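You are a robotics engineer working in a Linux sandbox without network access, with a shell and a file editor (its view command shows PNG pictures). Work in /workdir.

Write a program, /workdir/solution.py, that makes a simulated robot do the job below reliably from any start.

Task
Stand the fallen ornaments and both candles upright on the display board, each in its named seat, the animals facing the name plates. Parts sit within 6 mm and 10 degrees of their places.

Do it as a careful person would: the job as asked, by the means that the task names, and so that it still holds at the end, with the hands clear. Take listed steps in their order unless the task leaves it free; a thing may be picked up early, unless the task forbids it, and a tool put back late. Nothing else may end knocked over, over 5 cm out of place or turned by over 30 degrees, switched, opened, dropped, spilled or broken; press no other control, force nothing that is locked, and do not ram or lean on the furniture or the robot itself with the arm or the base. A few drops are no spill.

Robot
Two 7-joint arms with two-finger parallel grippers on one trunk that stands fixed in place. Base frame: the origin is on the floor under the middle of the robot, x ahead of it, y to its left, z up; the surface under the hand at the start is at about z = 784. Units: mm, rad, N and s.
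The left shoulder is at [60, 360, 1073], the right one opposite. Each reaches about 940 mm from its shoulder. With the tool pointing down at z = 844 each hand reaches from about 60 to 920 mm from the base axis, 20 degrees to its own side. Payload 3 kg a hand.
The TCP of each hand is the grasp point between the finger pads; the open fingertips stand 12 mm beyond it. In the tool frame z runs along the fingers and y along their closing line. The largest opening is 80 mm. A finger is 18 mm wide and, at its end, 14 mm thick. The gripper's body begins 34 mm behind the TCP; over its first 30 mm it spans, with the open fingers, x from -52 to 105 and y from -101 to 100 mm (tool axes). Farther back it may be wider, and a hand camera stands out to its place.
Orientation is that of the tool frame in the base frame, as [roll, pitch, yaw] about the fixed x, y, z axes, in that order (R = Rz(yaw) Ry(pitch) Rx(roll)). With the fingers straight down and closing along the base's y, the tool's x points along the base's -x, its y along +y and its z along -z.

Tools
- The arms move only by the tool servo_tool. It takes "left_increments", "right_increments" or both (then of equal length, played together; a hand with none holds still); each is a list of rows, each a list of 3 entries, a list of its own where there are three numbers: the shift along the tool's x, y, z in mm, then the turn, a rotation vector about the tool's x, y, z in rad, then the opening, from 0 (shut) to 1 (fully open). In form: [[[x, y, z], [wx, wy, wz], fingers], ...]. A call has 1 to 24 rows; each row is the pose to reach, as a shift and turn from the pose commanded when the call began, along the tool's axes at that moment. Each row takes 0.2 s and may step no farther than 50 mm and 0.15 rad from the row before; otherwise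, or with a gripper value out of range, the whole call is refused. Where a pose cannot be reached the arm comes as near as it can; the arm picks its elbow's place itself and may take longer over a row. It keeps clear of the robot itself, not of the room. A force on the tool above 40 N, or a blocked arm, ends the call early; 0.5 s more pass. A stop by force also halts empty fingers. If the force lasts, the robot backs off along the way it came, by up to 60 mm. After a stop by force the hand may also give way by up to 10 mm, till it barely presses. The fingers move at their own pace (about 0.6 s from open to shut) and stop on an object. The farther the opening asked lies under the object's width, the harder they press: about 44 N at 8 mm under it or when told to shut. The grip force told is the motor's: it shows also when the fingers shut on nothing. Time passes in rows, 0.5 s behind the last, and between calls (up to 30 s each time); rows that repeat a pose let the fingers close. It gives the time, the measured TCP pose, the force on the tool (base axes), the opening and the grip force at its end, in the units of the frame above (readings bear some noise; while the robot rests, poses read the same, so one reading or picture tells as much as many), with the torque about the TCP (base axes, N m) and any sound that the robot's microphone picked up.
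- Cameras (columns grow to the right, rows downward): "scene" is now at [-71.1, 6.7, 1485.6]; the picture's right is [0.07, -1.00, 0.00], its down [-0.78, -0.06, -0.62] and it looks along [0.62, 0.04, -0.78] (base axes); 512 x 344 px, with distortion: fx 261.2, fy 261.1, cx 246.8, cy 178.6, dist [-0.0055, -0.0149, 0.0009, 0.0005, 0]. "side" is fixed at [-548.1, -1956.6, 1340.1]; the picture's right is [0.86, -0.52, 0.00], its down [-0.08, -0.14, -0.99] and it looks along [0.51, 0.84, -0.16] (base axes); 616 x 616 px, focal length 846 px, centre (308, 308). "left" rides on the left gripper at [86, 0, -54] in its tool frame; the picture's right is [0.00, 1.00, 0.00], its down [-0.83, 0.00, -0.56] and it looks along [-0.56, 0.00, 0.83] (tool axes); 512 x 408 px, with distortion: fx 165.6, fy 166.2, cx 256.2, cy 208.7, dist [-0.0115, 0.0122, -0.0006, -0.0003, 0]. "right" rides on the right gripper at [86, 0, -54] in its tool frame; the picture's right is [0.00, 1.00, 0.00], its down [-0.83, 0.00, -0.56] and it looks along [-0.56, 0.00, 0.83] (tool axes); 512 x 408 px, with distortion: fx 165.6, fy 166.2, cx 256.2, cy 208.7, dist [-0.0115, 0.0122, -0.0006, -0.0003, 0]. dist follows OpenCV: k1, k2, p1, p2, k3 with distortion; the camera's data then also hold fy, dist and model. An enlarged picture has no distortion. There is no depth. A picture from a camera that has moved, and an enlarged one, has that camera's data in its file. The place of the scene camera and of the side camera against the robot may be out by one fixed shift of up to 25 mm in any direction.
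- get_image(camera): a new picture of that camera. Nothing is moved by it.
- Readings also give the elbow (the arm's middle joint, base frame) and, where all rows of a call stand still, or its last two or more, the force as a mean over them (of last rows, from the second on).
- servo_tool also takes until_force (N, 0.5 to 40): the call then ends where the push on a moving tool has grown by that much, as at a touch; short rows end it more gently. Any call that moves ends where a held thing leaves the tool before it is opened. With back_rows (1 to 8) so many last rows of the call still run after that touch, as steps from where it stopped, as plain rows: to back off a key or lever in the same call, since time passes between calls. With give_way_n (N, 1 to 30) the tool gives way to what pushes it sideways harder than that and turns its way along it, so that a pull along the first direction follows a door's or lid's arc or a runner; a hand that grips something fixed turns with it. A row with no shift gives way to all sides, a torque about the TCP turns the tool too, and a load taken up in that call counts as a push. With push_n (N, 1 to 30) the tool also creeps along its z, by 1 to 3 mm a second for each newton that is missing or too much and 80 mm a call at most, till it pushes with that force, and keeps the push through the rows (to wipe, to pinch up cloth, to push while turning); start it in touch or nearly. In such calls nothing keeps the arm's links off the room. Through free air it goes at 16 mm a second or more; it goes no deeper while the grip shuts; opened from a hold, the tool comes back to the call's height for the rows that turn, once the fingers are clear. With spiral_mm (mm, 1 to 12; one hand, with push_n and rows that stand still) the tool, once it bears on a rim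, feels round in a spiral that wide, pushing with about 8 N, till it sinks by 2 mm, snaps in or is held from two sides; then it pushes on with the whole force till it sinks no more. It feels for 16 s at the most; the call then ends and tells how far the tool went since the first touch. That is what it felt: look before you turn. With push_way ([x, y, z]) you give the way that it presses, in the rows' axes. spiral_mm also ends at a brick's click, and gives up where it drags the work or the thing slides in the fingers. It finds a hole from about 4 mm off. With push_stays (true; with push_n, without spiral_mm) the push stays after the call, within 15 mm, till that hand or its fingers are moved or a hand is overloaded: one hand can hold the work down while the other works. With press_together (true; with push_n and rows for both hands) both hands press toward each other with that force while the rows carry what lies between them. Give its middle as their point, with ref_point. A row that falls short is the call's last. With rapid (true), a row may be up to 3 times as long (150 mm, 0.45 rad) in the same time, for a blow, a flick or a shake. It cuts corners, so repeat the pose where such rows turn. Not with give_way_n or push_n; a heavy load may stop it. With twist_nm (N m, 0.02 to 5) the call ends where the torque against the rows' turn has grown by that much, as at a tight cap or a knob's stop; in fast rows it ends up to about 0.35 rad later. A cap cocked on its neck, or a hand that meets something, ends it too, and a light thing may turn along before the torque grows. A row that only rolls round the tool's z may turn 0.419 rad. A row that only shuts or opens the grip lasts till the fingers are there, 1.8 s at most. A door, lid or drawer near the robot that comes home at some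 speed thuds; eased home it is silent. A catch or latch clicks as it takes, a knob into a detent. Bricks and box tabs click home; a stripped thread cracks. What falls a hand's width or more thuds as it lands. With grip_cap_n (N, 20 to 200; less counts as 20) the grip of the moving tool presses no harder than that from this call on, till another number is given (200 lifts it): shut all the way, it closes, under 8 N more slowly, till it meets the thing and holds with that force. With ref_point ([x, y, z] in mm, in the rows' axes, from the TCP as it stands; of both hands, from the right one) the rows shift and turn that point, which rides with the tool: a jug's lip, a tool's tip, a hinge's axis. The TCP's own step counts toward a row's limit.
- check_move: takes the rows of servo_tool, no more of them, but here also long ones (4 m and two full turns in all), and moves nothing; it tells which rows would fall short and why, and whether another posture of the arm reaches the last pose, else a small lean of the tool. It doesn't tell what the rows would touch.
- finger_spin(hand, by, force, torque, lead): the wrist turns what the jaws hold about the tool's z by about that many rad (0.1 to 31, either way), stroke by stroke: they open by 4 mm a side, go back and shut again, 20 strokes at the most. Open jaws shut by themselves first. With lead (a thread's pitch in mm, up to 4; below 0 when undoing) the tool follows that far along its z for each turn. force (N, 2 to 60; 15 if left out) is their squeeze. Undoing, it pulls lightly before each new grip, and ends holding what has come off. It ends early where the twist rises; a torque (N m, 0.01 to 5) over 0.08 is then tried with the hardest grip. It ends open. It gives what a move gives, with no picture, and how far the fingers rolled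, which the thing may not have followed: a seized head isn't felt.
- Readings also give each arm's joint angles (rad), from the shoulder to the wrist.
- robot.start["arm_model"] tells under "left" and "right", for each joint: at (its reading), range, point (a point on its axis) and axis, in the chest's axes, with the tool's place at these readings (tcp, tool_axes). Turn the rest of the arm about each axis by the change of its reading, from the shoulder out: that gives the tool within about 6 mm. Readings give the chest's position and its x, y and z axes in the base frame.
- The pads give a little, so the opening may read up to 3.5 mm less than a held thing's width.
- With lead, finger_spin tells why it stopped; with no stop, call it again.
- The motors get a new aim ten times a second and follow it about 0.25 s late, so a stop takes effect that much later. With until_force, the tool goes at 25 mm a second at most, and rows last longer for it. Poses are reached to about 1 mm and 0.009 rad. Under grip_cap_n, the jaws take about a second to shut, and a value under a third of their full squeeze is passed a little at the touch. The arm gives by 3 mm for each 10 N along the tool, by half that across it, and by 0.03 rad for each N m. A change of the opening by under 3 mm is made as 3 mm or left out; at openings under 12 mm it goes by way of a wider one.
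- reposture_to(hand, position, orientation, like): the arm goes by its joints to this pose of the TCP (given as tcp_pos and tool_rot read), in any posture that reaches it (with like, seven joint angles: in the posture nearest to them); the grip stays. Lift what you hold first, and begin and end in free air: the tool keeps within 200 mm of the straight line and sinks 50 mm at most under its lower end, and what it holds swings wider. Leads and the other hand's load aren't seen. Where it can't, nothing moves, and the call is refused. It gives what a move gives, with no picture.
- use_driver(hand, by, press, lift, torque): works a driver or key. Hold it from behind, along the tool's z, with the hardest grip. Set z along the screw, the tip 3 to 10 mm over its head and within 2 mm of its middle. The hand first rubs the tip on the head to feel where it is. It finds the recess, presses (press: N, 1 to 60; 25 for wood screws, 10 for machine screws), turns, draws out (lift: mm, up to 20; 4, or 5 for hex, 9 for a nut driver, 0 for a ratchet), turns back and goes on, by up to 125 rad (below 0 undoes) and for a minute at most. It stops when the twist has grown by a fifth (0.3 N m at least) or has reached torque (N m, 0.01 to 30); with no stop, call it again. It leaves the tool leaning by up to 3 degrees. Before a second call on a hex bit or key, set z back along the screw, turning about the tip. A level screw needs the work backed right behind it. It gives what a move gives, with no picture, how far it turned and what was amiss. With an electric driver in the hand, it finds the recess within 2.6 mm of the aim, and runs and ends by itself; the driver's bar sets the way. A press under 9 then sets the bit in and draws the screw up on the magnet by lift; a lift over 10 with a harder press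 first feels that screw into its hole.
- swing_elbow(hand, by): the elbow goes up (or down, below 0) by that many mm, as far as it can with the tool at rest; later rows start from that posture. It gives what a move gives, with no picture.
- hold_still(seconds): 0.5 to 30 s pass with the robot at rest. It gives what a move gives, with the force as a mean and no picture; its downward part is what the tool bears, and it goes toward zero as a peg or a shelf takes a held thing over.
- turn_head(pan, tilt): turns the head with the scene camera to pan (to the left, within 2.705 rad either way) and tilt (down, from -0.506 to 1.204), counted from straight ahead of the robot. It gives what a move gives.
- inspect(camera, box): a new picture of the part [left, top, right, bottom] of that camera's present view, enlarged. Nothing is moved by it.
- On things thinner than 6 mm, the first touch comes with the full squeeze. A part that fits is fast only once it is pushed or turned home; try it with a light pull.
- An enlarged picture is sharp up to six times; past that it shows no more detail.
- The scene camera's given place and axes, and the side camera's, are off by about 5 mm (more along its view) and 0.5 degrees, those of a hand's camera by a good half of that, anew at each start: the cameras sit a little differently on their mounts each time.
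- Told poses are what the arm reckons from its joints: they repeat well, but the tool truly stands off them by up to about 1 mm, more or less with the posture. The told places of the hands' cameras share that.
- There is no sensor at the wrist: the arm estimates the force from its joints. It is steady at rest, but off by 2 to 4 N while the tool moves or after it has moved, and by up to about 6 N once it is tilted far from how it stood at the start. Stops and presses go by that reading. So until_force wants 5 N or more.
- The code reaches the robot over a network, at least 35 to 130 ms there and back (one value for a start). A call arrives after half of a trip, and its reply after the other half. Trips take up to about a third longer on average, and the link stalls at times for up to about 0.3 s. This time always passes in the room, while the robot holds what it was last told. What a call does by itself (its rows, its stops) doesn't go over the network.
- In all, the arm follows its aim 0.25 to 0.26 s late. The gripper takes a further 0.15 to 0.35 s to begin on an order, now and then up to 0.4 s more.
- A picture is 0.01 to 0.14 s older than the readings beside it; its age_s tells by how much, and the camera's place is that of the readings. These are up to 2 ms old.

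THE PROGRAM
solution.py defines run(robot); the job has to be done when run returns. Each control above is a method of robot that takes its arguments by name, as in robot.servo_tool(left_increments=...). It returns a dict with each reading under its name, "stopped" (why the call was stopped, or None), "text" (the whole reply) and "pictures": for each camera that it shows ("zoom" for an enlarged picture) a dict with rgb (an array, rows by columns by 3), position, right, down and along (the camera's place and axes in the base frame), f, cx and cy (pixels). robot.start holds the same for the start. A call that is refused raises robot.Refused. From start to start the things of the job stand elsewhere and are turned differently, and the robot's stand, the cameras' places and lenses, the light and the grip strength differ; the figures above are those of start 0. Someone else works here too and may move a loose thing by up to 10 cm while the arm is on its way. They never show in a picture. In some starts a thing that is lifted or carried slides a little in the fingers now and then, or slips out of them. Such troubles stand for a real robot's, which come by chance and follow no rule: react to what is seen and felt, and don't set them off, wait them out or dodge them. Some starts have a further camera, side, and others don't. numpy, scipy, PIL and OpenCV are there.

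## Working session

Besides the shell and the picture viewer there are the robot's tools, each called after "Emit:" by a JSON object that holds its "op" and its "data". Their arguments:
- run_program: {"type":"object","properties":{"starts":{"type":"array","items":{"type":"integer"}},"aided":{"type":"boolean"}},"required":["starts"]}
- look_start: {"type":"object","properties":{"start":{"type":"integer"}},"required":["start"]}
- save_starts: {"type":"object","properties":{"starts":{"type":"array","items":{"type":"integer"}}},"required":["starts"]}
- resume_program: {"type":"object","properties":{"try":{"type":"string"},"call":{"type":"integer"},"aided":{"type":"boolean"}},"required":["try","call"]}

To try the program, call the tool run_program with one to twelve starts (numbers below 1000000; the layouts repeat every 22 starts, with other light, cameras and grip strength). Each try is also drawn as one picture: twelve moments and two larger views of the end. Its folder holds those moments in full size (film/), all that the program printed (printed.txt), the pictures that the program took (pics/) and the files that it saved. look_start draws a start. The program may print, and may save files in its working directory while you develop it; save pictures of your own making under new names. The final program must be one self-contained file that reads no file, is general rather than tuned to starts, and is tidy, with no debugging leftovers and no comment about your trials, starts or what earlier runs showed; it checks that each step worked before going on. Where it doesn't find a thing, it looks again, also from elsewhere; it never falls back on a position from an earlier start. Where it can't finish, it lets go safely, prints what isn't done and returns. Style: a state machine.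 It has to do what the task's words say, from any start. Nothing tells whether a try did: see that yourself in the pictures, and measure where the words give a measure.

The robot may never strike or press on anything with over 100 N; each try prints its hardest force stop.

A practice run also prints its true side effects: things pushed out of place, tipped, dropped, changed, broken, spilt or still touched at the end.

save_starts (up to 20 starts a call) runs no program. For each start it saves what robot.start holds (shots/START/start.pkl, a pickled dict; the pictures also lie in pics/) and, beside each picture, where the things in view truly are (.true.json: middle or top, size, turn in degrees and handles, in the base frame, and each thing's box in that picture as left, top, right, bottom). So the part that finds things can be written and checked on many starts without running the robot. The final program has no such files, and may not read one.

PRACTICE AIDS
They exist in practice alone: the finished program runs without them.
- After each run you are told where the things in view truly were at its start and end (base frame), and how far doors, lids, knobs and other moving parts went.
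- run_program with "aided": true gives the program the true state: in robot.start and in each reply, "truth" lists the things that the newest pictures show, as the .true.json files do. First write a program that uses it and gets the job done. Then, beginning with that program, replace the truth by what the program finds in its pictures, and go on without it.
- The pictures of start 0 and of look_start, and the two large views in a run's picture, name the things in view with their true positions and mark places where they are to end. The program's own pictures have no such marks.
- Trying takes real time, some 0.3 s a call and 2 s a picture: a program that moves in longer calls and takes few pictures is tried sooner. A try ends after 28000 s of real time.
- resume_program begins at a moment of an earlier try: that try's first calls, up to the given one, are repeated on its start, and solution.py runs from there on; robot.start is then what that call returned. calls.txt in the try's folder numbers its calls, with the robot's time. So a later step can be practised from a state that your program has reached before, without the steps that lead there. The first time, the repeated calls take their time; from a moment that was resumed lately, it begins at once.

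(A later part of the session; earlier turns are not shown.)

```bash
cd /workdir && sed -n 24,150p runs/018_start0/log.txt | cut -c1-210; wc -l runs/018_start0/log.txt
```

```text
lift panda call 74 view 37 t 114 real 118
   load panda [37, 38] [0.75 0.52] moved [-1.2  1.  -2.3  8.1  3.  -0.6] err[-1.1  0.   1.6] tilt 95/103 yaw -1/-1.0 w 33.1 2.5s
route panda call 77 view 39 t 116 real 124
abandon panda call 77 view 39 t 116 real 124
      stop 78 servo_tool left stopped in row 16 (left hand): the force on the tool changed by as muc [664.8   8.5 810.7] [1.2 1.3 1.3]
      stop 79 servo_tool left stopped in row 3 (left hand): the force on the tool changed by as much [664.9   8.3 810.7] [1.9 1.2 0.5]
   TROUBLE there was no way on for the panda
recover panda call 81 view 39 t 129 real 137
survey panda call 81 view 39 t 129 real 137
   panda [678.   1. 808.]; rhino [ 684. -117.  807.]; lion [680. 230. 800.]; spray [682. 118. 803.]; candle [798. -38. 816.]; candle [837. 128. 810.]; tiger [ 856. -135.  802.]; flowers [ 644. -298.  815.]
choose  call 84 view 40 t 134 real 141
   locate panda [41, 40] [0.65 0.64] moved [2.52 9.18] err[ 0.6  0.4 -0.9] tilt 104/103 yaw -1/-1.0
   plan panda left pass cost 7.7 [665.   9. 810. 176.  -4.  -1.] at [ 0. -6. 34.] lean 100 w 34
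pick panda call 88 view 42 t 139 real 147
   locate panda [42, 41, 40] [0.69 0.55 0.58] moved [0.74 1.54] err[ 0.1 -0.1 -1.2] tilt 103/103 yaw -2/-1.0
   grip off [ 0.8 -0.2  0.2 -0.  -0.2 -0.1] force [-2.9, -0.7, 3.2]
   grip 33.1 33.6 44.2 [-2.4, -0.7, 2.3]
lift panda call 93 view 43 t 152 real 158
   load panda [43, 44] [0.73 0.59] moved [-1.3  1.7 -3.4  7.9  2.6 -0.2] err[-0.6 -0.8  2.2] tilt 95/103 yaw -1/-1.0 w 33.1 2.6s
route panda call 96 view 45 t 154 real 165
abandon panda call 96 view 45 t 154 real 165
      stop 97 servo_tool left stopped in row 15 (left hand): the force on the tool changed by as muc [666.2   8.1 810.4] [ 0.6 -1.3  2.4]
      stop 98 servo_tool left stopped in row 3 (left hand): the force on the tool changed by as much [666.6   8.  810.4] [ 0.5 -1.4  1.9]
   TROUBLE there was no way on for the panda
recover panda call 100 view 45 t 166 real 177
survey panda call 100 view 45 t 166 real 177
   panda [679.  -0. 809.]; rhino [ 684. -117.  807.]; lion [680. 230. 800.]; spray [682. 118. 803.]; candle [798. -38. 816.]; candle [837. 128. 810.]; tiger [ 856. -135.  802.]; flowers [ 644. -298.  815.]
choose  call 103 view 46 t 172 real 182
   locate panda [47, 46] [0.59 0.64] moved [3.62 9.29] err[ 0.3  0.  -1.1] tilt 104/103 yaw -2/-2.0
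   plan panda left pass cost 7.8 [666.   9. 810. 176.  -4.  -2.] at [ 0. -6. 34.] lean 100 w 34
pick panda call 107 view 48 t 177 real 189
   locate panda [48, 47, 46] [0.7  0.58 0.59] moved [0.41 1.64] err[ 0.  -0.2 -1.1] tilt 103/103 yaw -2/-2.0
   grip off [-0.3  0.  -0.4  0.1  0.1 -0.1] force [0.1, 0.5, 4.0]
   grip 33.1 33.6 43.0 [-0.8, 0.2, 2.6]
lift panda call 112 view 49 t 189 real 197
   load panda [49, 50] [0.73 0.54] moved [-0.9  1.1 -2.3  8.   3.4 -0.1] err[-1.  -0.7  2. ] tilt 95/103 yaw -2/-2.0 w 33.1 2.6s
route panda call 115 view 51 t 192 real 205
abandon panda call 115 view 51 t 192 real 205
      stop 116 servo_tool left stopped in row 16 (left hand): the force on the tool changed by as muc [666.2   7.5 810.4] [-2.2 -0.8  0.8]
      stop 117 servo_tool left stopped in row 3 (left hand): the force on the tool changed by as much [666.2   7.6 810.3] [-1.8  0.   1.1]
   TROUBLE there was no way on for the panda
recover panda call 119 view 51 t 204 real 218
survey panda call 119 view 51 t 204 real 218
   panda [679.  -0. 808.]; rhino [ 684. -117.  807.]; lion [680. 230. 800.]; spray [682. 118. 803.]; candle [798. -38. 816.]; candle [837. 128. 810.]; tiger [ 856. -135.  802.]; flowers [ 644. -298.  815.]
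choose  call 123 view 52 t 210 real 224
   locate panda [53, 52] [0.79 0.54] moved [2.49 9.06] err[ 0.4 -1.1 -0.7] tilt 103/103 yaw -1/-2.0
   plan panda right pass cost 7.6 [ 666.    6.  811. -177.    1.  179.] at [ 0. -6. 34.] lean 100 w 34
pick panda call 127 view 54 t 216 real 230
   locate panda [54, 53, 52] [0.82 0.74 0.6 ] moved [0.59 1.67] err[ 0.2 -1.  -0.2] tilt 104/103 yaw -2/-2.0
   grip off [-0.4  0.   0.3  0.3 -0.1  0.1] force [0.4, -0.3, 1.3]
   grip 33.1 33.6 43.9 [0.4, -0.2, 1.4]
lift panda call 133 view 55 t 228 real 241
   load panda [55, 56] [0.82 0.  ] moved [ 0.7 -0.1 -0.9 -1.  -0.3 -0.2] err[-1.2 -0.3  0.6] tilt 103/103 yaw -2/-2.0 w 33.1 2.6s
route panda call 136 view 57 t 231 real 247
   plan panda right pass_on cost 1.1 [ 382.    3.  894.  139.  -29. -150.] at [-25.   0.  40.] lean 40 w 31
pass_on panda call 136 view 57 t 231 real 248
   load panda [57, 58] [0.84 0.54] moved [-0.   0.8  0.8 -0.3 -1.2 -0.3] err[ 0.5 -0.7  0.6] tilt 62/63 yaw 30/30.0 w 33.1 0.3s
   grip off [ 0.4 -0.3  0.3 -0.1  0.1  0.2] force [0.6, -1.9, 5.6]
   grip 24.6 30.8 43.7 [-3.4, 0.6, 11.6]
lift panda call 148 view 59 t 255 real 275
   load panda [59, 60] [0.66 0.22] moved [-5.8  0.   5.4  4.   8.2  3.1] err[-1.5  0.6  0.6] tilt 54/66 yaw 37/28.0 w 24.2 2.8s
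route panda call 150 view 61 t 255 real 280
   plan panda left place cost 1.1 [ 554.  172.  843.  175.  -32. -177.] None
place panda call 150 view 61 t 255 real 280
   load panda [61, 62] [0.6  0.35] moved [-1.2  0.5  1.   1.1  0.6 -0.1] err[ 1.5 -0.6 -0.2] tilt 1/13 yaw -179/178.0 w 24.2 2.9s
   load panda [63, 64] [0.63 0.38] moved [ 14.3   0.9 -12.9   2.7 -21.7   2.4] err[ 7.  -1.9  5.3] tilt 22/14 yaw 178/177.0 w 24.2 2.9s
route panda call 158 view 65 t 273 real 306
   plan panda left place cost 0.3 [387.  94. 814. 164. -52. 132.] None
place panda call 158 view 65 t 273 real 306
   load panda [65, 66] [0.6  0.44] moved [-7.9  0.9 16.  -2.5 20.4 -3.3] err[-0.1 -2.2 -0.5] tilt 20/18 yaw 124/120.0 w 24.2 3.2s
route panda call 162 view 67 t 275 real 313
   plan panda left place cost 0.9 [ 554.  171.  843.  172.  -32. -177.] None
place panda call 162 view 67 t 275 real 313
   load panda [67, 68] [0.59 0.37] moved [-1.3  0.2  1.2 -0.4  1.7 -0.4] err[ 2.  -1.   0.4] tilt 2/14 yaw -180/177.0 w 24.2 3.1s
   load panda [69, 70] [0.56 0.4 ] moved [-0.1  0.2  0.3 -0.   0.4  0.1] err[ 1.1 -0.1  0.1] tilt 1/14 yaw -180/177.0 w 24.2 3.2s
   board [71] [ 0.01 -0.19  0.25  0.   -0.    0.03] 1.0
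      stop 175 servo_tool left stopped in row 7 (left hand): the force on the tool changed by as much [553.2 169.8 848. ] [-3.  -1.8  0.1]
      stop 176 servo_tool left stopped in row 4 (left hand): the force on the tool changed by as much [552.7 169.9 847.1] [-2.3 -1.  -2.6]
   lower 1.6 [ 1.1  0.1 -1.2  0.1 -0.1  0.2] [-2.3, -1.0, -2.6]
verify panda call 178 view 72 t 300 real 343
   TROUBLE the panda is not where it was
recover panda call 186 view 79 t 304 real 358
survey panda call 186 view 79 t 304 real 358
   panda [520. 177. 827.]; rhino [ 684. -117.  807.]; lion [680. 230. 800.]; spray [682. 118. 803.]; candle [798. -38. 816.]; candle [837. 128. 810.]; tiger [ 856. -135.  802.]; flowers [ 644. -298.  815.]
choose  call 190 view 81 t 315 real 365
   TROUBLE the panda is not where it was
recover panda call 199 view 88 t 320 real 383
survey panda call 199 view 88 t 320 real 383
   panda [511. 174. 826.]; rhino [ 684. -117.  807.]; lion [680. 230. 800.]; spray [682. 118. 803.]; candle [798. -38. 816.]; candle [837. 128. 810.]; tiger [ 856. -135.  802.]; flowers [ 644. -298.  815.]
choose  call 206 view 93 t 331 real 399
   TROUBLE the panda is not where it was
recover panda call 214 view 99 t 341 real 415
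survey panda call 214 view 99 t 341 real 415
   panda [511. 174. 826.]; rhino [ 684. -117.  807.]; lion [680. 230. 800.]; spray [682. 118. 803.]; candle [798. -38. 816.]; candle [837. 128. 810.]; tiger [ 856. -135.  802.]; flowers [ 644. -298.  815.]
choose  call 221 view 104 t 352 real 429
   locate rhino [105, 104] [0.87 0.71] moved [4.54 2.17] err[-0.1 -1.9 -0.1] tilt 120/119 yaw -170/-170.0
   plan rhino right pass cost 7.7 [ 692. -123.  810. -170.    3. -169.] at [ 1. -6. 32.] lean 129 w 34
pick rhino call 224 view 106 t 361 real 435
   locate rhino [106, 105, 104] [0.84 0.87 0.69] moved [0.48 0.46] err[-0.4 -1.5 -0.2] tilt 119/119 yaw -171/-170.0
   grip off [-0.6  0.4 -0.3 -0.1 -0.3  0. ] force [0.4, 1.3, 1.6]
   grip 30.4 33.9 43.8 [0.4, 1.1, 1.6]
lift rhino call 229 view 107 t 373 real 445
   load rhino [107, 108] [0.86 0.5 ] moved [ 1.1 -1.2 -0.6 -0.8  1.3  1.6] err[-1.7  0.   0.7] tilt 120/120 yaw -172/-172.0 w 30.4 0.5s
route rhino call 232 view 109 t 375 real 449
   plan rhino right pass_on cost 1.4 [ 365.  -12.  965. -132.  -10.  -82.] at [-26.   0.  41.] lean 30 w 39
pass_on rhino call 232 view 109 t 375 real 450
   load rhino [109, 110] [0.79 0.6 ] moved [-0.3 -0.3  1.1  0.5 -0.3  0. ] err[-0.6 -1.2  0.7] tilt 81/81 yaw -92/-91.0 w 30.4 0.4s
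   grip off [ 1.   0.3  0.3 -0.2  0.1 -0.1] force [-2.2, 2.6, -3.5]
   TROUBLE the left hand met 26 mm in place of the rhino's 39 mm
recover rhino call 241 view 111 t 392 real 470
lift rhino call 245 view 111 t 401 real 479
   load rhino [111, 112] [0.83 0.  ] moved [ 2.3 -0.7 -0.  -0.8 -5.6 -1.6] err[-0.7 -2.4  1. ] tilt 83/83 yaw -85/-85.0 w 30.0 2.5s
route rhino call 247 view 113 t 401 real 483
   plan rhino right place cost 0.7 [ 383.   51.  809. -168.   -1. -140.] None
place rhino call 247 view 113 t 401 real 483
   load rhino [113, 114] [0.87 0.  ] moved [-1.3 -0.1 -0.5 -0.2 -0.8 -0. ] err[-0.6 -1.8  0.9] tilt 120/120 yaw -141/-141.0 w 30.0 2.5s
   load rhino [115, 116] [0.87 0.  ] moved [-0.2  0.3 -0.   0.6 -0.1  0.1] err[-0.3 -1.6  1.4] tilt 119/120 yaw -141/-141.0 w 30.0 2.5s
      stop 258 servo_tool right stopped in row 8 (right hand): the force on the tool changed by as muc [381.4  49.7 807.3] [0.6 0.  1.1]
      stop 259 servo_tool right stopped in row 3 (right hand): the force on the tool changed by as muc [381.9  50.2 807.3] [-0.7  0.8  0.6]
   lower -1.3 [-0.4  0.3  1.3 -0.3 -0.1  0.1] [-0.7, 0.8, 0.6]
survey rhino call 261 view 117 t 424 real 510
   panda [511. 174. 826.]; rhino [368.  45. 806.]; lion [680. 230. 800.]; spray [682. 118. 803.]; candle [798. -38. 816.]; candle [837. 128. 810.]; tiger [ 856. -135.  802.]; flowers [ 644. -298.  815.]
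choose  call 264 view 118 t 428 real 513
   locate rhino [119, 118] [0.93 0.53] moved [2.05 0.92] err[0.4 0.4 0.6] tilt 120/119 yaw -140/-141.0
   plan rhino left pass cost 7.7 [382.  49. 807. 171.  -3.  41.] at [ 1. -6. 32.] lean 129 w 34
pick rhino call 268 view 120 t 432 real 518
   locate rhino [120, 119, 118] [0.91 0.91 0.57] moved [0.38 0.21] err[0.1 0.3 0.5] tilt 121/119 yaw -140/-141.0
1046 runs/018_start0/log.txt
```

View /workdir/runs/018_start0/film.png

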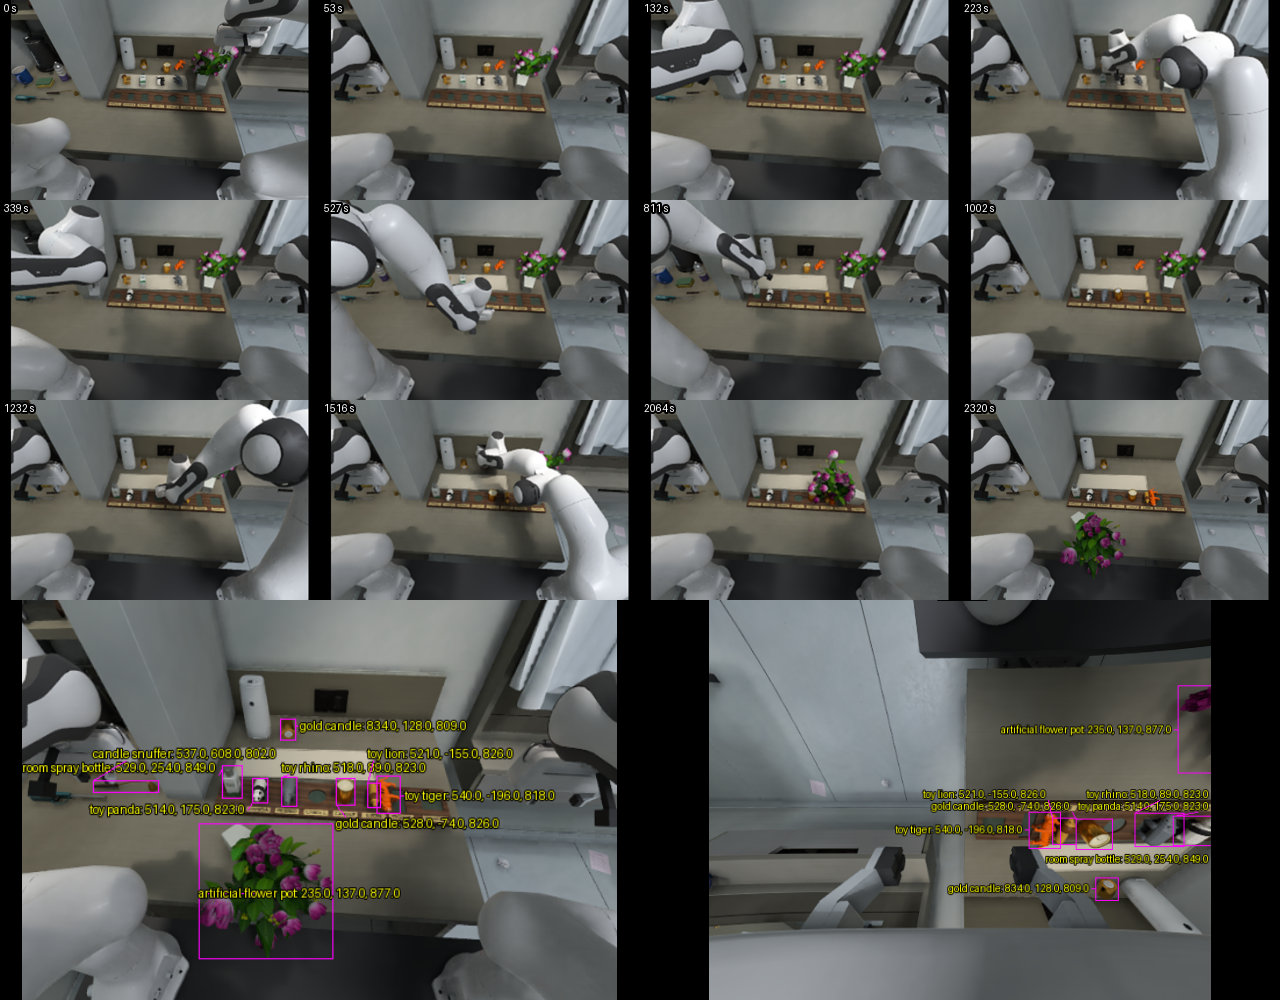

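```bash
cd /workdir && sed -n '150,$p' runs/018_start0/log.txt | grep -v '^      stop\|^   panda \[\|grip off\|^survey\|^recover\|^route\|^lift' | awk '/pass_on rhino/{n++} n>=4' | cut -c1-170 | sed -n 1,135p
```

```text
pass_on rhino call 348 view 145 t 561 real 668
   load rhino [145, 146] [0.88 0.78] moved [ 0.6  1.2  0.3 -0.4  0.5 -0.3] err[0.1 0.  0.4] tilt 74/75 yaw 37/36.0 w 30.4 0.4s
   grip 33.1 39.0 43.9 [-3.5, 1.3, 6.2]
   load rhino [147, 148] [0.82 0.48] moved [-1.  -0.   5.5  2.5  8.7 -1.4] err[0.  0.7 0.1] tilt 69/72 yaw 47/46.0 w 25.7 0.4s
   plan rhino left place cost 0.9 [557.  89. 840. 178. -21. 178.] None
place rhino call 363 view 149 t 586 real 695
   load rhino [149, 150] [0.93 0.78] moved [ 1.4 -0.3 -0.6 -1.8 -2.1 -1.4] err[-0.5  0.1  0.9] tilt 3/3 yaw -179/-180.0 w 25.7 0.4s
   load rhino [151, 152] [0.91 0.66] moved [ 0.3  0.3 -1.5  0.1 -0.5  0. ] err[0.6 0.9 1.4] tilt 1/2 yaw 180/179.0 w 25.7 0.4s
   board [153] [-0.04  0.08  0.3  -0.   -0.    0.  ] 0.99
   lower 3.7 [ 0.8  0.7 -3.7  0.3  0.2 -0.2] [0.0, -0.5, 0.2]
   load rhino [154, 155] [0.93 0.69] moved [ 0.4 -0.2  0.5 -0.3 -0.   0. ] err[-0.7  1.   0.9] tilt 0/2 yaw 180/179.0 w 25.7 0.4s
   board [156] [-0.12  0.05  0.29 -0.    0.   -0.01] 0.99
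   lower 3.4 [ 1.  -0.  -3.3 -0.1 -0.  -0.2] [-0.8, 0.3, 0.8]
   load rhino [157, 158] [0.94 0.76] moved [-0.1 -0.  -0.  -0.1 -0.1 -0. ] err[-1.   0.3  1. ] tilt 0/2 yaw 180/179.0 w 25.7 0.4s
   board [159] [-0.34 -0.03  0.28 -0.    0.   -0.03] 0.99
   lower 3.2 [ 1.5  0.1 -2.8  0.1  0.  -0.1] [-2.1, 0.6, -0.7]
verify rhino call 396 view 160 t 619 real 732
   locate rhino [161, 160] [0.85 0.54] moved [1.58 0.07] err[-0.2  1.7  1.4] tilt 0/0 yaw -180/180.0
   seat True [-0.8 -2.   2.9 -1.1 -0.2 -0.1] err[-0.3  1.7  1.2] tilt 1/0 yaw 180/180.0
choose  call 402 view 163 t 626 real 740
   locate lion [164, 163] [0.83 0.49] moved [6.48 4.19] err[-0.1 -0.1 -1.8] tilt 84/85 yaw 6/7.0
   plan lion left pass cost 8.2 [ 666.  234.  809.  174.   -1. -174.] at [ 0. -6. 38.] lean 90 w 26
pick lion call 407 view 165 t 634 real 748
   locate lion [165, 164, 163] [0.86 0.76 0.46] moved [0.59 3.53] err[ 0.1  0.4 -1.5] tilt 85/85 yaw 7/7.0
   grip 25.0 26.0 44.2 [-1.8, -0.4, 1.8]
   load lion [166, 167] [0.8  0.59] moved [-1.7  0.3 -0.5  1.  -0.9 -1.2] err[ 2.1 -0.2 -1.6] tilt 86/85 yaw 8/7.0 w 25.0 0.4s
   plan lion left pass_on cost 1.2 [ 375.    9.  892.  167.  -52. -108.] at [-27.   0.  41.] lean 40 w 30
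pass_on lion call 419 view 168 t 655 real 769
   load lion [168, 169] [0.79 0.66] moved [ 1.3  0.2 -0.9 -0.5  1.7  0.5] err[ 0.1  0.2 -1. ] tilt 82/82 yaw 73/72.0 w 25.0 0.4s
   grip 27.7 30.5 44.5 [-1.4, 0.9, 2.1]
   load lion [170, 171] [0.7 0. ] moved [-0.2  0.6 -0.8  0.9 -0.5 -0.9] err[-0.7 -1.2 -0.5] tilt 82/82 yaw 74/72.0 w 27.7 2.3s
   plan lion right place cost 1.7 [ 556. -160.  834.  180.  -40.  179.] None
place lion call 436 view 172 t 683 real 800
   load lion [172, 173] [0.8 0.7] moved [ 2.8 -0.3 -0.6  0.1 -2.8 -0.3] err[-1.5 -0.7  0.1] tilt 3/2 yaw -180/-180.0 w 27.7 0.4s
   load lion [174, 175] [0.77 0.64] moved [ 0.8 -0.3 -0.8  2.  -0.7  1. ] err[-0.7 -0.9  0.6] tilt 2/1 yaw -180/180.0 w 27.7 0.4s
   board [176] [-0.61 -0.08  0.4  -0.    0.   -0.06] 0.97
   lower 3.5 [ 2.5  0.2 -2.5  0.1 -0.  -0.2] [0.4, 0.2, -0.2]
   load lion [177, 178] [0.78 0.63] moved [-0.3  0.1 -0.5 -0.2  0.5  0.1] err[-0.8 -0.9  1. ] tilt 0/3 yaw -180/180.0 w 27.7 0.5s
   board [179] [-0.58  0.16  0.5   0.    0.   -0.05] 0.97
   lower 3.6 [ 2.3  0.3 -2.7 -0.1 -0.1 -0.2] [1.2, -0.9, 0.8]
   load lion [180, 181] [0.78 0.71] moved [ 0.3  0.   0.5 -0.7 -0.2 -0.4] err[-1.1 -1.5  1. ] tilt 1/2 yaw 180/180.0 w 27.7 0.4s
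   board [182] [-0.74  0.17  0.43  0.    0.   -0.05] 0.96
   lower 3.2 [ 1.8 -0.1 -2.7 -0.  -0.   0.2] [0.4, 0.1, -0.1]
   load lion [183, 184] [0.78 0.7 ] moved [-0.   0.1  0.4  0.1 -0.  -0.1] err[-1.3 -1.6  1.1] tilt 0/2 yaw -180/180.0 w 27.7 0.5s
   board [185] [-0.8   0.09  0.35 -0.    0.   -0.07] 0.95
   lower 3.1 [ 1.8  0.1 -2.6 -0.3 -0.1 -0.1] [1.0, -1.2, 0.1]
verify lion call 478 view 186 t 727 real 849
   locate lion [187, 186] [0.75 0.7 ] moved [2.72 0.57] err[ 0.5 -1.4 -0.7] tilt 0/0 yaw 179/180.0
   seat True [ 1.7 -0.7  1.  -1.7 -0.1 -0.9] err[ 0.5 -1.3 -0.5] tilt 2/0 yaw 179/180.0
choose  call 483 view 189 t 733 real 856
   locate spray [190, 189] [0.68 0.51] moved [4.39 2.64] err[ 0.  -0.1 -1.7] tilt 90/90 yaw 96/-84.0
   plan spray left stand cost 4.1 [ 685.  117.  811. -178.   10.    7.] at [ 0. -6. 61.] lean 80 w 35
pick spray call 487 view 191 t 740 real 864
   locate spray [191, 190, 189] [0.89 0.65 0.63] moved [0.95 1.52] err[ 0.2 -0.  -0.8] tilt 91/90 yaw 96/-84.0
   grip 34.7 35.2 43.9 [-1.3, -0.1, 2.1]
   load spray [192, 193] [0.91 0.56] moved [-2.  -0.   0.9 -1.3 -0.9 -0.2] err[-2.4  0.5 -0.9] tilt 92/90 yaw -84/-84.0 w 34.7 0.3s
   plan spray left place cost 0.7 [ 364.  118.  847. -177.  -81.   58.] None
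place spray call 497 view 194 t 756 real 880
   load spray [194, 195] [0.86 0.  ] moved [-0.2  0.3 -1.1  0.1  1.6  0.1] err[ 0.9  0.7 -1.4] tilt 2/2 yaw -30/-30.0 w 34.7 2.2s
   load spray [196, 197] [0.84 0.  ] moved [ 0.2 -0.   0.6  1.4  1.4 -0.1] err[ 0.8  1.3 -1.6] tilt 1/0 yaw -29/-30.0 w 34.3 2.0s
   lower 0.1 [ 0.1  0.3 -0.2  0.   0.3  0. ] [-6.0, -1.5, 4.2]
choose  call 515 view 199 t 784 real 914
   locate spray [200, 199] [0.64 0.47] moved [4.67 3.27] err[-1.8 -0.8 -3.5] tilt 0/0 yaw -33/-31.0
   plan spray left seat cost 1.3 [ 365.  122.  860. -180.   -0.   57.] at [ 0.  0. 80.] lean 0 w 35
pick spray call 519 view 201 t 789 real 921
   locate spray [201, 200, 199] [0.83 0.67 0.66] moved [3.69 1.98] err[ 0.4 -0.2 -0.6] tilt 0/0 yaw -31/-31.0
   grip 33.9 35.2 43.4 [0.1, 0.8, 1.8]
   load spray [202, 203] [0.85 0.48] moved [-3.9  0.1  1.5  0.2  1.7 -0.1] err[-1.3 -1.9 -2. ] tilt 2/0 yaw 149/-31.0 w 33.9 0.4s
   plan spray left place cost 0.6 [529. 252. 874. 180.   2. -90.] None
place spray call 527 view 204 t 802 real 933
   load spray [204, 205] [0.92 0.73] moved [ 1.7  0.4 -0.3  0.2 -0.8  0.1] err[ 0.2  2.  -1.3] tilt 1/2 yaw -0/180.0 w 33.9 0.4s
   load spray [206, 207] [0.93 0.75] moved [ 0.  -0.4 -0.6 -0.2  0.3 -0.2] err[ 0.1  1.1 -0.6] tilt 0/1 yaw 0/180.0 w 33.9 0.4s
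   board [208] [-0.97 -1.62  0.22  0.   -0.   -0.18] 1.0
   lower 0.3 [-0.2  0.5 -0.3 -0.1  0.3 -0.2] [-1.1, -1.0, 2.6]
verify spray call 543 view 209 t 822 real 958
   locate spray [210, 209] [0.82 0.42] moved [4.6  0.47] err[-0.4 -2.   3.2] tilt 0/0 yaw -0/180.0
   seat False [-0.5 -3.8  4.8  1.  -0.2 -0.1] err[-0.4 -2.7  3.6] tilt 1/0 yaw -0/180.0
   TROUBLE the spray does not stand in its seat
choose  call 549 view 212 t 828 real 965
   locate spray [213, 212] [0.88 0.65] moved [2.86 0.55] err[0.5 0.6 2.4] tilt 0/0 yaw 0/180.0
   seat True [ 0.8 -1.7  2.3 -0.  -0.8  0.3] err[0.3 0.4 1. ] tilt 1/0 yaw 0/180.0
choose  call 557 view 215 t 838 real 974
   locate candle [216, 215] [0.63 0.51] moved [3.08 6.24] err[ 0.4 -0.2 -0.9] tilt 1/0 yaw 13/-87.0
   plan candle right seat cost 1.1 [ 795.  -39.  826.  179.   10. -107.] at [ 0. -1. 43.] lean 10 w 50
pick candle call 561 view 217 t 844 real 983
   locate candle [217, 216, 215] [0.76 0.61 0.51] moved [1.29 3.59] err[ 0.5 -0.8  0.2] tilt 1/0 yaw 17/-87.0
   grip 50.3 49.8 44.6 [0.7, 2.0, 2.5]
   load candle [218, 219] [0.84 0.45] moved [ 0.8 -0.5 -0.2  0.6 -0.1  0.8] err[-0.3 -2.3  0.4] tilt 0/0 yaw -14/-87.0 w 50.3 0.4s
   plan candle right place cost 0.5 [529. -78. 837. 180.  10. -89.] None
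place candle call 570 view 220 t 861 real 996
   load candle [220, 221] [0.82 0.51] moved [-0.7  0.  -0.3  0.1  1.9  1.3] err[ 0.1 -1.6  1.3] tilt 2/0 yaw -1/-73.0 w 50.3 0.4s
   load candle [222, 223] [0.86 0.41] moved [ 0.5  0.1 -0.4  1.  -0.5  3.2] err[-0.  -2.3  1. ] tilt 1/2 yaw -3/-72.0 w 50.3 0.3s
   board [224] [-0.23 -0.7   0.23 -0.   -0.   -0.07] 0.96
   lower 2.7 [-0.7  0.2 -2.6 -0.   0.4  0. ] [-0.6, 1.3, 1.0]
verify candle call 585 view 225 t 878 real 1015
   locate candle [226, 225] [0.73 0.46] moved [0.96 1.45] err[ 0.6 -2.6  2.5] tilt 0/0 yaw -1/-69.0
   seat False [-0.8  3.   5.9  7.7 -0.1  1.3] err[ 0.5 -2.9  4.2] tilt 8/0 yaw 1/-69.0
   TROUBLE the candle does not stand in its seat
choose  call 591 view 229 t 882 real 1021
   locate candle [230, 229] [0.73 0.44] moved [0.74 0.17] err[ 0.  -3.1  2.4] tilt 0/0 yaw -2/-69.0
   seat False [-1.1 -1.1  5.5  3.3  0.3 -8.9] err[ 0.  -4.6  4.1] tilt 3/0 yaw -9/-69.0
   plan candle right seat cost 0.2 [ 528.  -79.  832. -180.    0.  -92.] at [ 0.  0. 34.] lean 0 w 49
pick candle call 594 view 231 t 886 real 1024
   locate candle [231, 230, 229] [0.68 0.69 0.47] moved [0.64 9.27] err[ 0.5 -2.6  2.4] tilt 0/0 yaw -11/-69.0
pick candle call 596 view 232 t 888 real 1027
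   locate candle [232, 231, 230, 229] [0.7  0.68 0.68 0.52] moved [ 0.36 16.45] err[ 0.5 -2.3  2.2] tilt 1/0 yaw -27/-69.0
pick candle call 598 view 233 t 890 real 1031
   locate candle [233, 232, 231, 230, 229] [0.69 0.67 0.66 0.67 0.56] moved [ 0.41 15.76] err[ 0.3 -2.   2. ] tilt 0/0 yaw -12/-69.0
pick candle call 600 view 234 t 893 real 1034
   locate candle [234, 233, 232, 231, 230, 229] [0.63 0.67 0.63 0.63 0.64 0.58] moved [0.26 1.67] err[ 0.4 -1.8  2.2] tilt 1/0 yaw -13/-69.0
   grip 50.3 49.2 43.9 [-0.2, 2.2, 1.8]
   load candle [235, 236] [0.81 0.73] moved [-0.5 -0.8  2.9  1.  -1.   1.6] err[-0.2 -0.8 -1.2] tilt 2/0 yaw 136/-69.0 w 50.3 0.3s
   plan candle right place cost 0.1 [ 528.  -78.  830.  179.   -1. -118.] None
place candle call 608 view 237 t 905 real 1044
   load candle [237, 238] [0.81 0.69] moved [ 0.9  0.1 -1.   0.2 -0.5 -1.1] err[-0.  -1.6 -0. ] tilt 1/2 yaw 151/-54.0 w 50.3 0.2s
   load candle [239, 240] [0.82 0.63] moved [ 0.7  0.  -0.1  0.3  0.2  1.3] err[-0.6 -1.9  0.3] tilt 0/3 yaw 149/-56.0 w 50.3 0.3s
   board [241] [-0.31 -0.87  0.32 -0.   -0.   -0.13] 0.98
   lower 2.5 [-0.2  0.4 -2.5  0.   0.1  0. ] [-1.2, 0.7, 1.7]
verify candle call 623 view 242 t 920 real 1059
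   locate candle [243, 242] [0.72 0.5 ] moved [1.49 5.65] err[-0.2 -2.5  2.3] tilt 0/0 yaw 144/-54.0
   seat False [ 1.2 -0.7  5.5 -5.4 -3.7 -3.5] err[-0.4 -3.   3.9] tilt 7/0 yaw 146/-54.0
   TROUBLE the candle does not stand in its seat
choose  call 629 view 246 t 924 real 1065
   locate candle [247, 246] [0.71 0.58] moved [ 0.66 23.02] err[-0.6 -2.   2.3] tilt 0/0 yaw 121/-54.0
   seat False [ 2.2  0.   5.5 -3.5 -5.6  3.6] err[-0.8 -2.4  4. ] tilt 7/0 yaw 124/-54.0
   plan candle right seat cost 0.2 [528. -79. 831. 180.   0. -89.] at [ 0.  0. 34.] lean 0 w 49
pick candle call 632 view 248 t 928 real 1068
   locate candle [248, 247, 246] [0.75 0.76 0.36] moved [  6.55 178.17] err[-0.6 -4.2  8.5] tilt 169/0 yaw 41/-54.0
pick candle call 634 view 249 t 930 real 1073
   locate candle [249, 248, 247, 246] [0.61 0.54 0.52 0.39] moved [ 2.16 15.24] err[-1.3 -6.2  8.4] tilt 167/0 yaw 56/-54.0
pick candle call 636 view 250 t 934 real 1078
   locate candle [250, 249, 248, 247, 246] [0.7  0.67 0.36 0.41 0.46] moved [2.7 6.9] err[-2.3 -5.9  5.9] tilt 167/0 yaw 62/-54.0
   grip 50.3 49.2 44.1 [-0.3, 2.6, 2.5]
   load candle [251, 252] [0.9  0.27] moved [-2.6 -0.5  3.6  0.4  2.9  9.2] err[-0.6 -3.1  2.7] tilt 171/1 yaw 143/-55.0 w 50.3 0.3s
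   plan candle right pass_on cost 1.5 [370.  -5. 961. 155. -88. 115.] at [ 0.  0. 34.] lean 0 w 49
```

```bash
cd /workdir && awk '/^pick tiger/{n=1} n' runs/018_start0/log.txt | grep -v '^      stop\|^   panda \[\|^   panda SEAT\|grip off\|^survey\|^recover\|^route\|^lift\|^   board' | cut -c1-150 | awk '/^   lower/{k++; if(k%10>3||k%10==0) {skip=1}} /^(place|pick|verify|choose|pass_on)/{k=0;skip=0} /TROUBLE/{print;next} !skip' | sed -n 1,110p
```

```text
pick tiger call 1024 view 387 t 1338 real 1597
   TROUBLE the tiger is not where it was
choose  call 1034 view 393 t 1354 real 1614
   locate candle [394, 393] [0.88 0.5 ] moved [ 0.23 10.07] err[ 0.4  0.9 -1. ] tilt 89/89 yaw -79/-79.0
   locate tiger [396, 395] [0.7 0.5] moved [5.98 5.78] err[-4.7 -3.4  3.2] tilt 96/87 yaw 160/159.0
   locate flowers [398, 397] [0.91 0.64] moved [1.82 1.  ] err[-104.5   65.3  -62.4] tilt 84/84 yaw -9/-104.0
   plan flowers right shift cost 1.5 [ 631. -297.  836.  180.    6.  167.] at [-22.   0.  30.] lean 90 w 63
pick flowers call 1048 view 399 t 1376 real 1630
   locate flowers [399, 398, 397] [0.74 0.8  0.66] moved [1.49 1.52] err[-104.4   65.6  -60.9] tilt 86/84 yaw -3/-104.0
   grip 62.4 62.9 43.7 [1.0, 0.6, 2.1]
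shift flowers call 1055 view 400 t 1387 real 1638
choose  call 1063 view 402 t 1400 real 1649
   locate candle [403, 402] [0.89 0.49] moved [ 0.15 14.41] err[ 0.4  0.7 -1. ] tilt 90/89 yaw -79/-79.0
   locate tiger [405, 404] [0.66 0.53] moved [7.95 3.22] err[ 0.2  0.7 -1.5] tilt 99/87 yaw 159/159.0
   locate flowers [407, 406] [0.91 0.68] moved [2.29 2.38] err[-105.2   64.3  -60.7] tilt 83/84 yaw -6/-103.0
   locate candle [409, 408] [0.89 0.5 ] moved [ 0.31 10.41] err[ 0.3  0.9 -0.7] tilt 90/89 yaw -78/-79.0
   locate tiger [411, 410] [0.68 0.5 ] moved [7.08 1.9 ] err[-4.3 -2.5  2.9] tilt 98/87 yaw 160/159.0
   plan tiger right lay cost 17.8 [866. -46. 810. 167.  18. 156.] at [-1.  6. 36.] lean 109 w 28
pick tiger call 1088 view 412 t 1443 real 1684
   locate tiger [412, 411, 410] [0.66 0.66 0.52] moved [3.12 5.95] err[-2.5 -0.   2.4] tilt 104/87 yaw 160/159.0
   TROUBLE the right hand fell short
choose  call 1098 view 415 t 1463 real 1702
   locate candle [416, 415] [0.88 0.51] moved [0.29 0.33] err[ 0.3  0.7 -0.9] tilt 90/89 yaw -79/-79.0
   locate tiger [418, 417] [0.69 0.51] moved [3.81 9.42] err[ 0.6 -1.6  0.8] tilt 110/87 yaw 165/159.0
   locate flowers [420, 419] [0.9  0.71] moved [1.51 1.04] err[-104.7   63.9  -59.4] tilt 83/84 yaw -2/-103.0
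   locate candle [422, 421] [0.89 0.49] moved [ 0.18 11.51] err[ 0.3  0.7 -1.1] tilt 90/89 yaw -78/-79.0
   locate tiger [424, 423] [0.66 0.55] moved [4.2  8.63] err[-2.9 -1.1  3.1] tilt 106/87 yaw 159/159.0
   plan tiger right lay cost 18.5 [868. -45. 809. 166.  18. 154.] at [-1.  5. 35.] lean 118 w 28
pick tiger call 1123 view 425 t 1505 real 1740
   locate tiger [425, 424, 423] [0.67 0.66 0.55] moved [1.11 2.77] err[-2.5 -0.2  2.7] tilt 104/87 yaw 159/159.0
   grip 29.2 27.8 44.1 [-0.9, 1.4, 1.8]
   load tiger [426, 427] [0.82 0.  ] moved [  0.5   0.6   2.4 -15.4  -2.3   3.8] err[-1.7  1.9 -1.4] tilt 88/88 yaw 160/159.0 w 29.2 2.7s
   plan tiger right place cost 0.8 [ 369. -122.  811.  179.   14.   38.] None
place tiger call 1131 view 428 t 1520 real 1757
   load tiger [428, 429] [0.82 0.57] moved [ 0.3 -0.  -0.3  0.7  0.1  0.3] err[ 1.8  0.1 -0.2] tilt 105/104 yaw 39/38.0 w 29.2 0.3s
   load tiger [430, 431] [0.8  0.58] moved [ 0.4 -0.2  0.5 -0.   0.   0. ] err[ 2.  -0.4 -1.2] tilt 103/103 yaw 39/39.0 w 29.2 0.5s
   lower -0.9 [ 0.2 -0.2  0.9 -0.  -0.  -0.1] [-0.3, 0.2, 0.6]
choose  call 1149 view 434 t 1548 real 1787
   locate candle [435, 434] [0.89 0.46] moved [0.25 0.05] err[ 0.1  0.7 -1.3] tilt 90/89 yaw -78/-79.0
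   locate tiger [437, 436] [0.7  0.52] moved [ 5.23 19.02] err[ 2.7  0.3 -1.1] tilt 87/87 yaw 42/40.0
   plan tiger left pass cost 6.4 [ 369. -119.  808. -177.  -16. -139.] at [-2.  6. 38.] lean 90 w 28
pick tiger call 1159 view 438 t 1566 real 1804
   locate tiger [438, 437, 436] [0.65 0.63 0.56] moved [1.94 4.92] err[1.2 0.  0.1] tilt 82/87 yaw 40/40.0
   grip 30.0 27.9 44.3 [1.0, 1.0, 1.7]
   load tiger [439, 440] [0.66 0.56] moved [ 0.2 -0.2  1.2  2.8  0.4  0.2] err[ 0.5  0.  -1.8] tilt 80/89 yaw 40/40.0 w 30.0 4.4s
   plan tiger left pass_on cost 1.0 [ 382.   10.  904. -161.   -7. -161.] at [-32.  -1.  44.] lean 20 w 35
pass_on tiger call 1169 view 441 t 1588 real 1827
   load tiger [441, 442] [0.55 0.64] moved [-1.1  0.2 -0.4 -1.4 -4.   0.1] err[ 1.5  1.  -0.7] tilt 70/78 yaw 23/23.0 w 30.0 4.3s
   grip 32.4 35.1 44.2 [-1.4, 0.3, 2.2]
   load tiger [443, 444] [0.76 0.56] moved [2.3 0.7 1.3 9.2 0.2 2.4] err[ 3.7  2.4 -0.1] tilt 79/79 yaw 23/23.0 w 32.4 0.5s
   plan tiger right place cost 0.9 [ 565. -237.  838.  170.  -19. -178.] None
place tiger call 1182 view 445 t 1616 real 1860
   load tiger [445, 446] [0.77 0.63] moved [-0.6  0.2 -0.   0.7  0.2  0.3] err[-5.1 -0.1 -1.2] tilt 1/0 yaw -180/-180.0 w 32.4 0.4s
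   load tiger [447, 448] [0.76 0.65] moved [ 0.2  0.3  0.1  0.  -0.2 -0. ] err[-4.8 -0.7 -1.7] tilt 0/1 yaw -180/-180.0 w 32.4 0.5s
   lower 5.2 [ 0.8  1.1 -5.1  0.  -0.3  0.3] [1.3, -0.1, -0.1]
   load tiger [450, 451] [0.77 0.64] moved [-0.1  0.   0.1 -0.1 -0.4 -0. ] err[-4.9  0.2 -1.6] tilt 0/1 yaw -180/-180.0 w 32.4 0.5s
   lower 4.8 [ 1.3  0.8 -4.6 -0.1 -0.1 -0.1] [-1.2, -1.4, -0.2]
   load tiger [453, 454] [0.77 0.66] moved [ 0.2 -0.1  0.1  0.1 -0.5  0. ] err[-5.1  0.  -1.1] tilt 0/2 yaw 180/180.0 w 32.4 0.5s
   lower 4.8 [ 0.9  0.8 -4.7 -0.   0.1  0. ] [-0.7, -0.6, -0.3]
   load tiger [456, 457] [0.77 0.63] moved [ 0.3  0.1 -0.4 -0.2 -0.6 -0. ] err[-5.4  0.3 -1. ] tilt 1/2 yaw 180/180.0 w 32.4 0.5s
   TROUBLE the tiger does not go into its seat
place tiger call 1277 view 479 t 1694 real 1960
   load tiger [479, 480] [0.75 0.62] moved [ 0.3 -0.6  0.1 -0.9 -0.2  0.1] err[-5.8 -0.5 -2.9] tilt 1/2 yaw 180/-180.0 w 32.4 0.5s
   load tiger [481, 482] [0.75 0.64] moved [-0.7  0.3  0.2  0.   0.9 -0.3] err[-5.9 -0.5 -2.2] tilt 1/1 yaw -180/-180.0 w 32.4 0.4s
   lower 2.7 [ 1.   0.4 -2.5 -0.1 -0.  -0.2] [-1.2, -0.1, -1.0]
verify tiger call 1292 view 484 t 1708 real 1979
   locate tiger [485, 484] [0.68 0.56] moved [9.1  1.12] err[-3.8  1.  -8.2] tilt 0/6 yaw 179/179.0
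   seat True [-0.6 -3.2 -5.5  2.8 -2.2  0.3] err[-3.6  0.8 -8.9] tilt 4/6 yaw -180/179.0
choose  call 1298 view 488 t 1715 real 1987
   locate candle [489, 488] [0.9  0.53] moved [ 0.97 12.33] err[ 0.9  0.6 -0.7] tilt 89/89 yaw -77/-79.0
   locate flowers [491, 490] [0.93 0.63] moved [2.64 1.07] err[-104.8   65.3  -61.6] tilt 83/84 yaw 3/-103.0
   locate candle [493, 492] [0.9  0.52] moved [0.58 2.21] err[ 0.3  0.7 -0.4] tilt 90/89 yaw -78/-79.0
   locate flowers [495, 494] [0.91 0.67] moved [1.31 1.17] err[-105.6   64.4  -61.1] tilt 84/84 yaw -6/-103.0
   plan flowers right seat cost 5.4 [ 621. -328.  840.  179.    0.  167.] at [-26.   0.  25.] lean 84 w 60
pick flowers call 1318 view 496 t 1748 real 2014
   locate flowers [496, 495, 494] [0.78 0.83 0.66] moved [0.97 1.19] err[-105.8   65.2  -61.6] tilt 85/84 yaw -6/-103.0
   grip 61.2 60.1 43.5 [-0.8, 1.3, 1.9]
   load flowers [497, 498] [0.81 0.34] moved [  9.6   0.1  32.6  -0.2 -66.4  -0.1] err[-104.7   66.2  -62. ] tilt 19/84 yaw -12/-103.0 w 61.2 0.8s
   plan flowers right place cost 0.3 [ 529. -359.  853. -180.   18.  -90.] None
place flowers call 1331 view 499 t 1770 real 2035
   load flowers [499, 500] [0.88 0.35] moved [ 5.1 -0.8 -4.3 -0.2 -1.9 -0.3] err[-40.5 -96.7 -93.4] tilt 2/65 yaw 91/0.0 w 61.2 0.1s
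   load flowers [501, 502] [0.88 0.4 ] moved [ 0.4  0.  -0.2  0.4 -0.2  0.2] err[-41.3 -99.2 -89.2] tilt 0/67 yaw 90/0.0 w 61.2 0.1s
   lower 4.8 [-0.5 -0.5 -4.8  0.1 -1.7  0. ] [0.6, 0.1, 1.2]
   load flowers [504, 505] [0.8  0.38] moved [ 0.9 -0.1 -0.8 -0.2 -5.3  0.3] err[-41.  -96.  -92.6] tilt 4/65 yaw 90/0.0 w 61.2 0.8s
   lower 10.0 [-1.2 -2.3 -9.9 -0.4 -4.1 -0.2] [1.2, -0.2, 0.0]
   load flowers [507, 508] [0.86 0.44] moved [-0.7 -0.6 -0.1 -2.1 -0.4 -1.6] err[ -40.8 -101.3  -88.1] tilt 2/67 yaw 92/0.0 w 60.8 0.1s
   lower 4.7 [ 0.6  1.3 -4.9 -0.5  0.2  0.3] [-1.6, 1.2, -2.4]
   load flowers [510, 511] [0.91 0.37] moved [-0.6  0.1  1.3  1.1  4.8  1. ] err[ -40.7 -107.1  -81.2] tilt 5/72 yaw 88/-2.0 w 60.8 0.1s
   TROUBLE the flowers does not go into its seat
place flowers call 1428 view 533 t 1847 real 2160
   load flowers [533, 534] [0.93 0.41] moved [ 0.3 -0.4 -0.6  0.1  0.5  0.1] err[-41.1 -98.6 -89.5] tilt 1/67 yaw 90/-1.0 w 60.8 0.1s
   load flowers [535, 536] [0.97 0.43] moved [-0.2  0.3  0.5  0.4 -1.1  0.3] err[-40.5 -99.5 -90.2] tilt 1/67 yaw 90/0.0 w 60.8 0.1s
   lower 3.4 [-0.3 -0.2 -3.4  0.1 -0.  -0. ] [-0.8, 0.6, -1.1]
   load flowers [538, 539] [0.93 0.35] moved [ 0.5 -0.  -0.8 -0.3  0.4 -0.3] err[ -40.4 -101.2  -87.2] tilt 0/68 yaw 90/-1.0 w 60.8 0.1s
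   lower 4.0 [-0.2  0.  -4.1  0.2 -0.   0.1] [0.5, 0.6, -1.5]
   load flowers [541, 542] [0.91 0.36] moved [-0.3  0.1 -0.1  0.2  1.7  0.2] err[ -40.4 -100.7  -87.5] tilt 2/68 yaw 90/-1.0 w 60.8 0.6s
   lower 4.3 [-1.7  0.2 -4.   0.1  0.1 -0.1] [1.1, 0.9, -2.5]
   load flowers [544, 545] [0.83 0.53] moved [-1.8  0.2 17.5 -0.4  2.6 -0.2] err[ -40.1  -92.5 -107.2] tilt 3/67 yaw 90/-1.0 w 60.8 0.3s
   plan flowers right place cost 0.3 [ 528. -361.  865. -178.   21.  -91.] None
place flowers call 1463 view 546 t 1875 real 2203
   load flowers [546, 547] [0.85 0.39] moved [  2.2  -0.6 -15.   -0.8  -2.8  -3.7] err[-41.2 -92.7 -97.6] tilt 3/64 yaw 94/-1.0 w 60.8 0.1s
   plan flowers right place cost 0.2 [ 528. -355.  851. -179.   18.  -95.] None
place flowers call 1469 view 548 t 1882 real 2211
   load flowers [548, 549] [0.68 0.35] moved [ 0.  -0.  -1.5  1.2 -0.4  3.9] err[-47.1 -95.3 -91.4] tilt 0/67 yaw 86/-5.0 w 60.8 0.7s
   load flowers [550, 551] [0.94 0.44] moved [ 0.3 -0.  -0.5 -0.1  0.1  0. ] err[-40.9 -99.1 -88.9] tilt 0/67 yaw 90/-1.0 w 60.8 0.6s
   lower 3.7 [-1.4 -1.  -3.4 -0.   0.1  0.3] [-0.5, 0.3, -0.6]
   load flowers [553, 554] [0.95 0.39] moved [-0.4  0.4 -0.4 -0.   0.3 -0. ] err[-40.9 -99.5 -88.9] tilt 0/67 yaw 90/-1.0 w 60.8 0.6s
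   lower 3.9 [-0.9  0.3 -3.8 -0.7  0.  -0.2] [0.6, 0.2, -1.4]
   load flowers [556, 557] [0.85 0.53] moved [-1.1 -0.3 18.1  0.3  2.   0.3] err[ -40.2  -92.7 -106.6] tilt 2/67 yaw 89/-1.0 w 60.8 0.3s
   plan flowers right place cost 0.2 [ 528. -361.  866. -179.   20.  -90.] None
```

```bash
cd /workdir && cat tools/grid.py | head -20; cat > dev/view.py <<'E'
d=load_rec(sys.argv[1]); ims=[]
for a in sys.argv[2:]:
    i=int(a.split(':')[0]); v=d['view'](i); r=v.rec
    if 'fitted' in r: name,f=r['fitted']
    else:
        name=a.split(':')[1] if ':' in a else r['tag'].split()[-1]
        P=[p for n,p in d['views'][min(i+1,len(d['views'])-1)]['things'] if n==name and p is not None]
        f=min(P,key=lambda p:np.linalg.norm(v.pixels(p[None,:3,3])-v.size/2)) if P else None
    im=v.rgb[:,:,::-1].copy(); im=cv2.convertScaleAbs(im,alpha=120/max(im.mean(),50)); k=400/im.shape[1]; im=cv2.resize(im,(400,int(im.shape[0]*k)),interpolation=cv2.INTER_AREA)
    if f is not None:
        p=SHAPES[name].outline(f,v.eye)[0]; s=v.sees(p,[move_balls(f,SHAPES[name].foliage)])
        for u,q in zip(v.pixels(p)*k,s): cv2.circle(im,tuple(np.clip(u*8,-9999,9999).astype(int)),5,(255,0,255) if q else (0,255,0),-1,cv2.LINE_AA,3)
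    cv2.putText(im,f"{i} {r['cam']} {r['tag']}",(3,14),0,.45,(0,255,255),1); ims.append(np.pad(im,((0,320-im.shape[0]),(0,0),(0,0))))
while len(ims)%4: ims.append(ims[0]*0)
cv2.imwrite('/workdir/viz/m.png',np.vstack([np.hstack(ims[i:i+4]) for i in range(0,len(ims),4)]))
E
tools/run.sh dev/view.py 018 37 55 57 58 59 61 62 63 73 146 147 149 && echo ok
```

```text
import sys,cv2,numpy as np,pickle
def grid(ims,cols,out,cell=None,labels=None):
    H=max(i.shape[0] for i in ims);W=max(i.shape[1] for i in ims)
    if cell: 
        k=cell/W; ims=[cv2.resize(i,None,fx=k,fy=k,interpolation=cv2.INTER_AREA if k<1 else cv2.INTER_CUBIC) for i in ims];H=max(i.shape[0] for i in ims);W=max(i.shape[1] for i in ims)
    rows=-(-len(ims)//cols);G=np.zeros((rows*H,cols*W,3),np.uint8)
    for k,i in enumerate(ims):
        y,x=k//cols*H,k%cols*W;G[y:y+i.shape[0],x:x+i.shape[1]]=i
        cv2.putText(G,str(labels[k] if labels else k),(x+3,y+15),0,0.5,(0,255,255),1)
    cv2.imwrite(out,G)
if __name__=='__main__':
    sh=pickle.load(open(sys.argv[1]+'/shots.pkl','rb'))
    idx=eval(sys.argv[4]) if len(sys.argv)>4 else range(len(sh))
    grid([sh[i]['rgb'][:,:,::-1] for i in idx],int(sys.argv[2]),'viz/m.png',int(sys.argv[3]),[f"{i} {sh[i].get('tag','')}" for i in idx])
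ok
```

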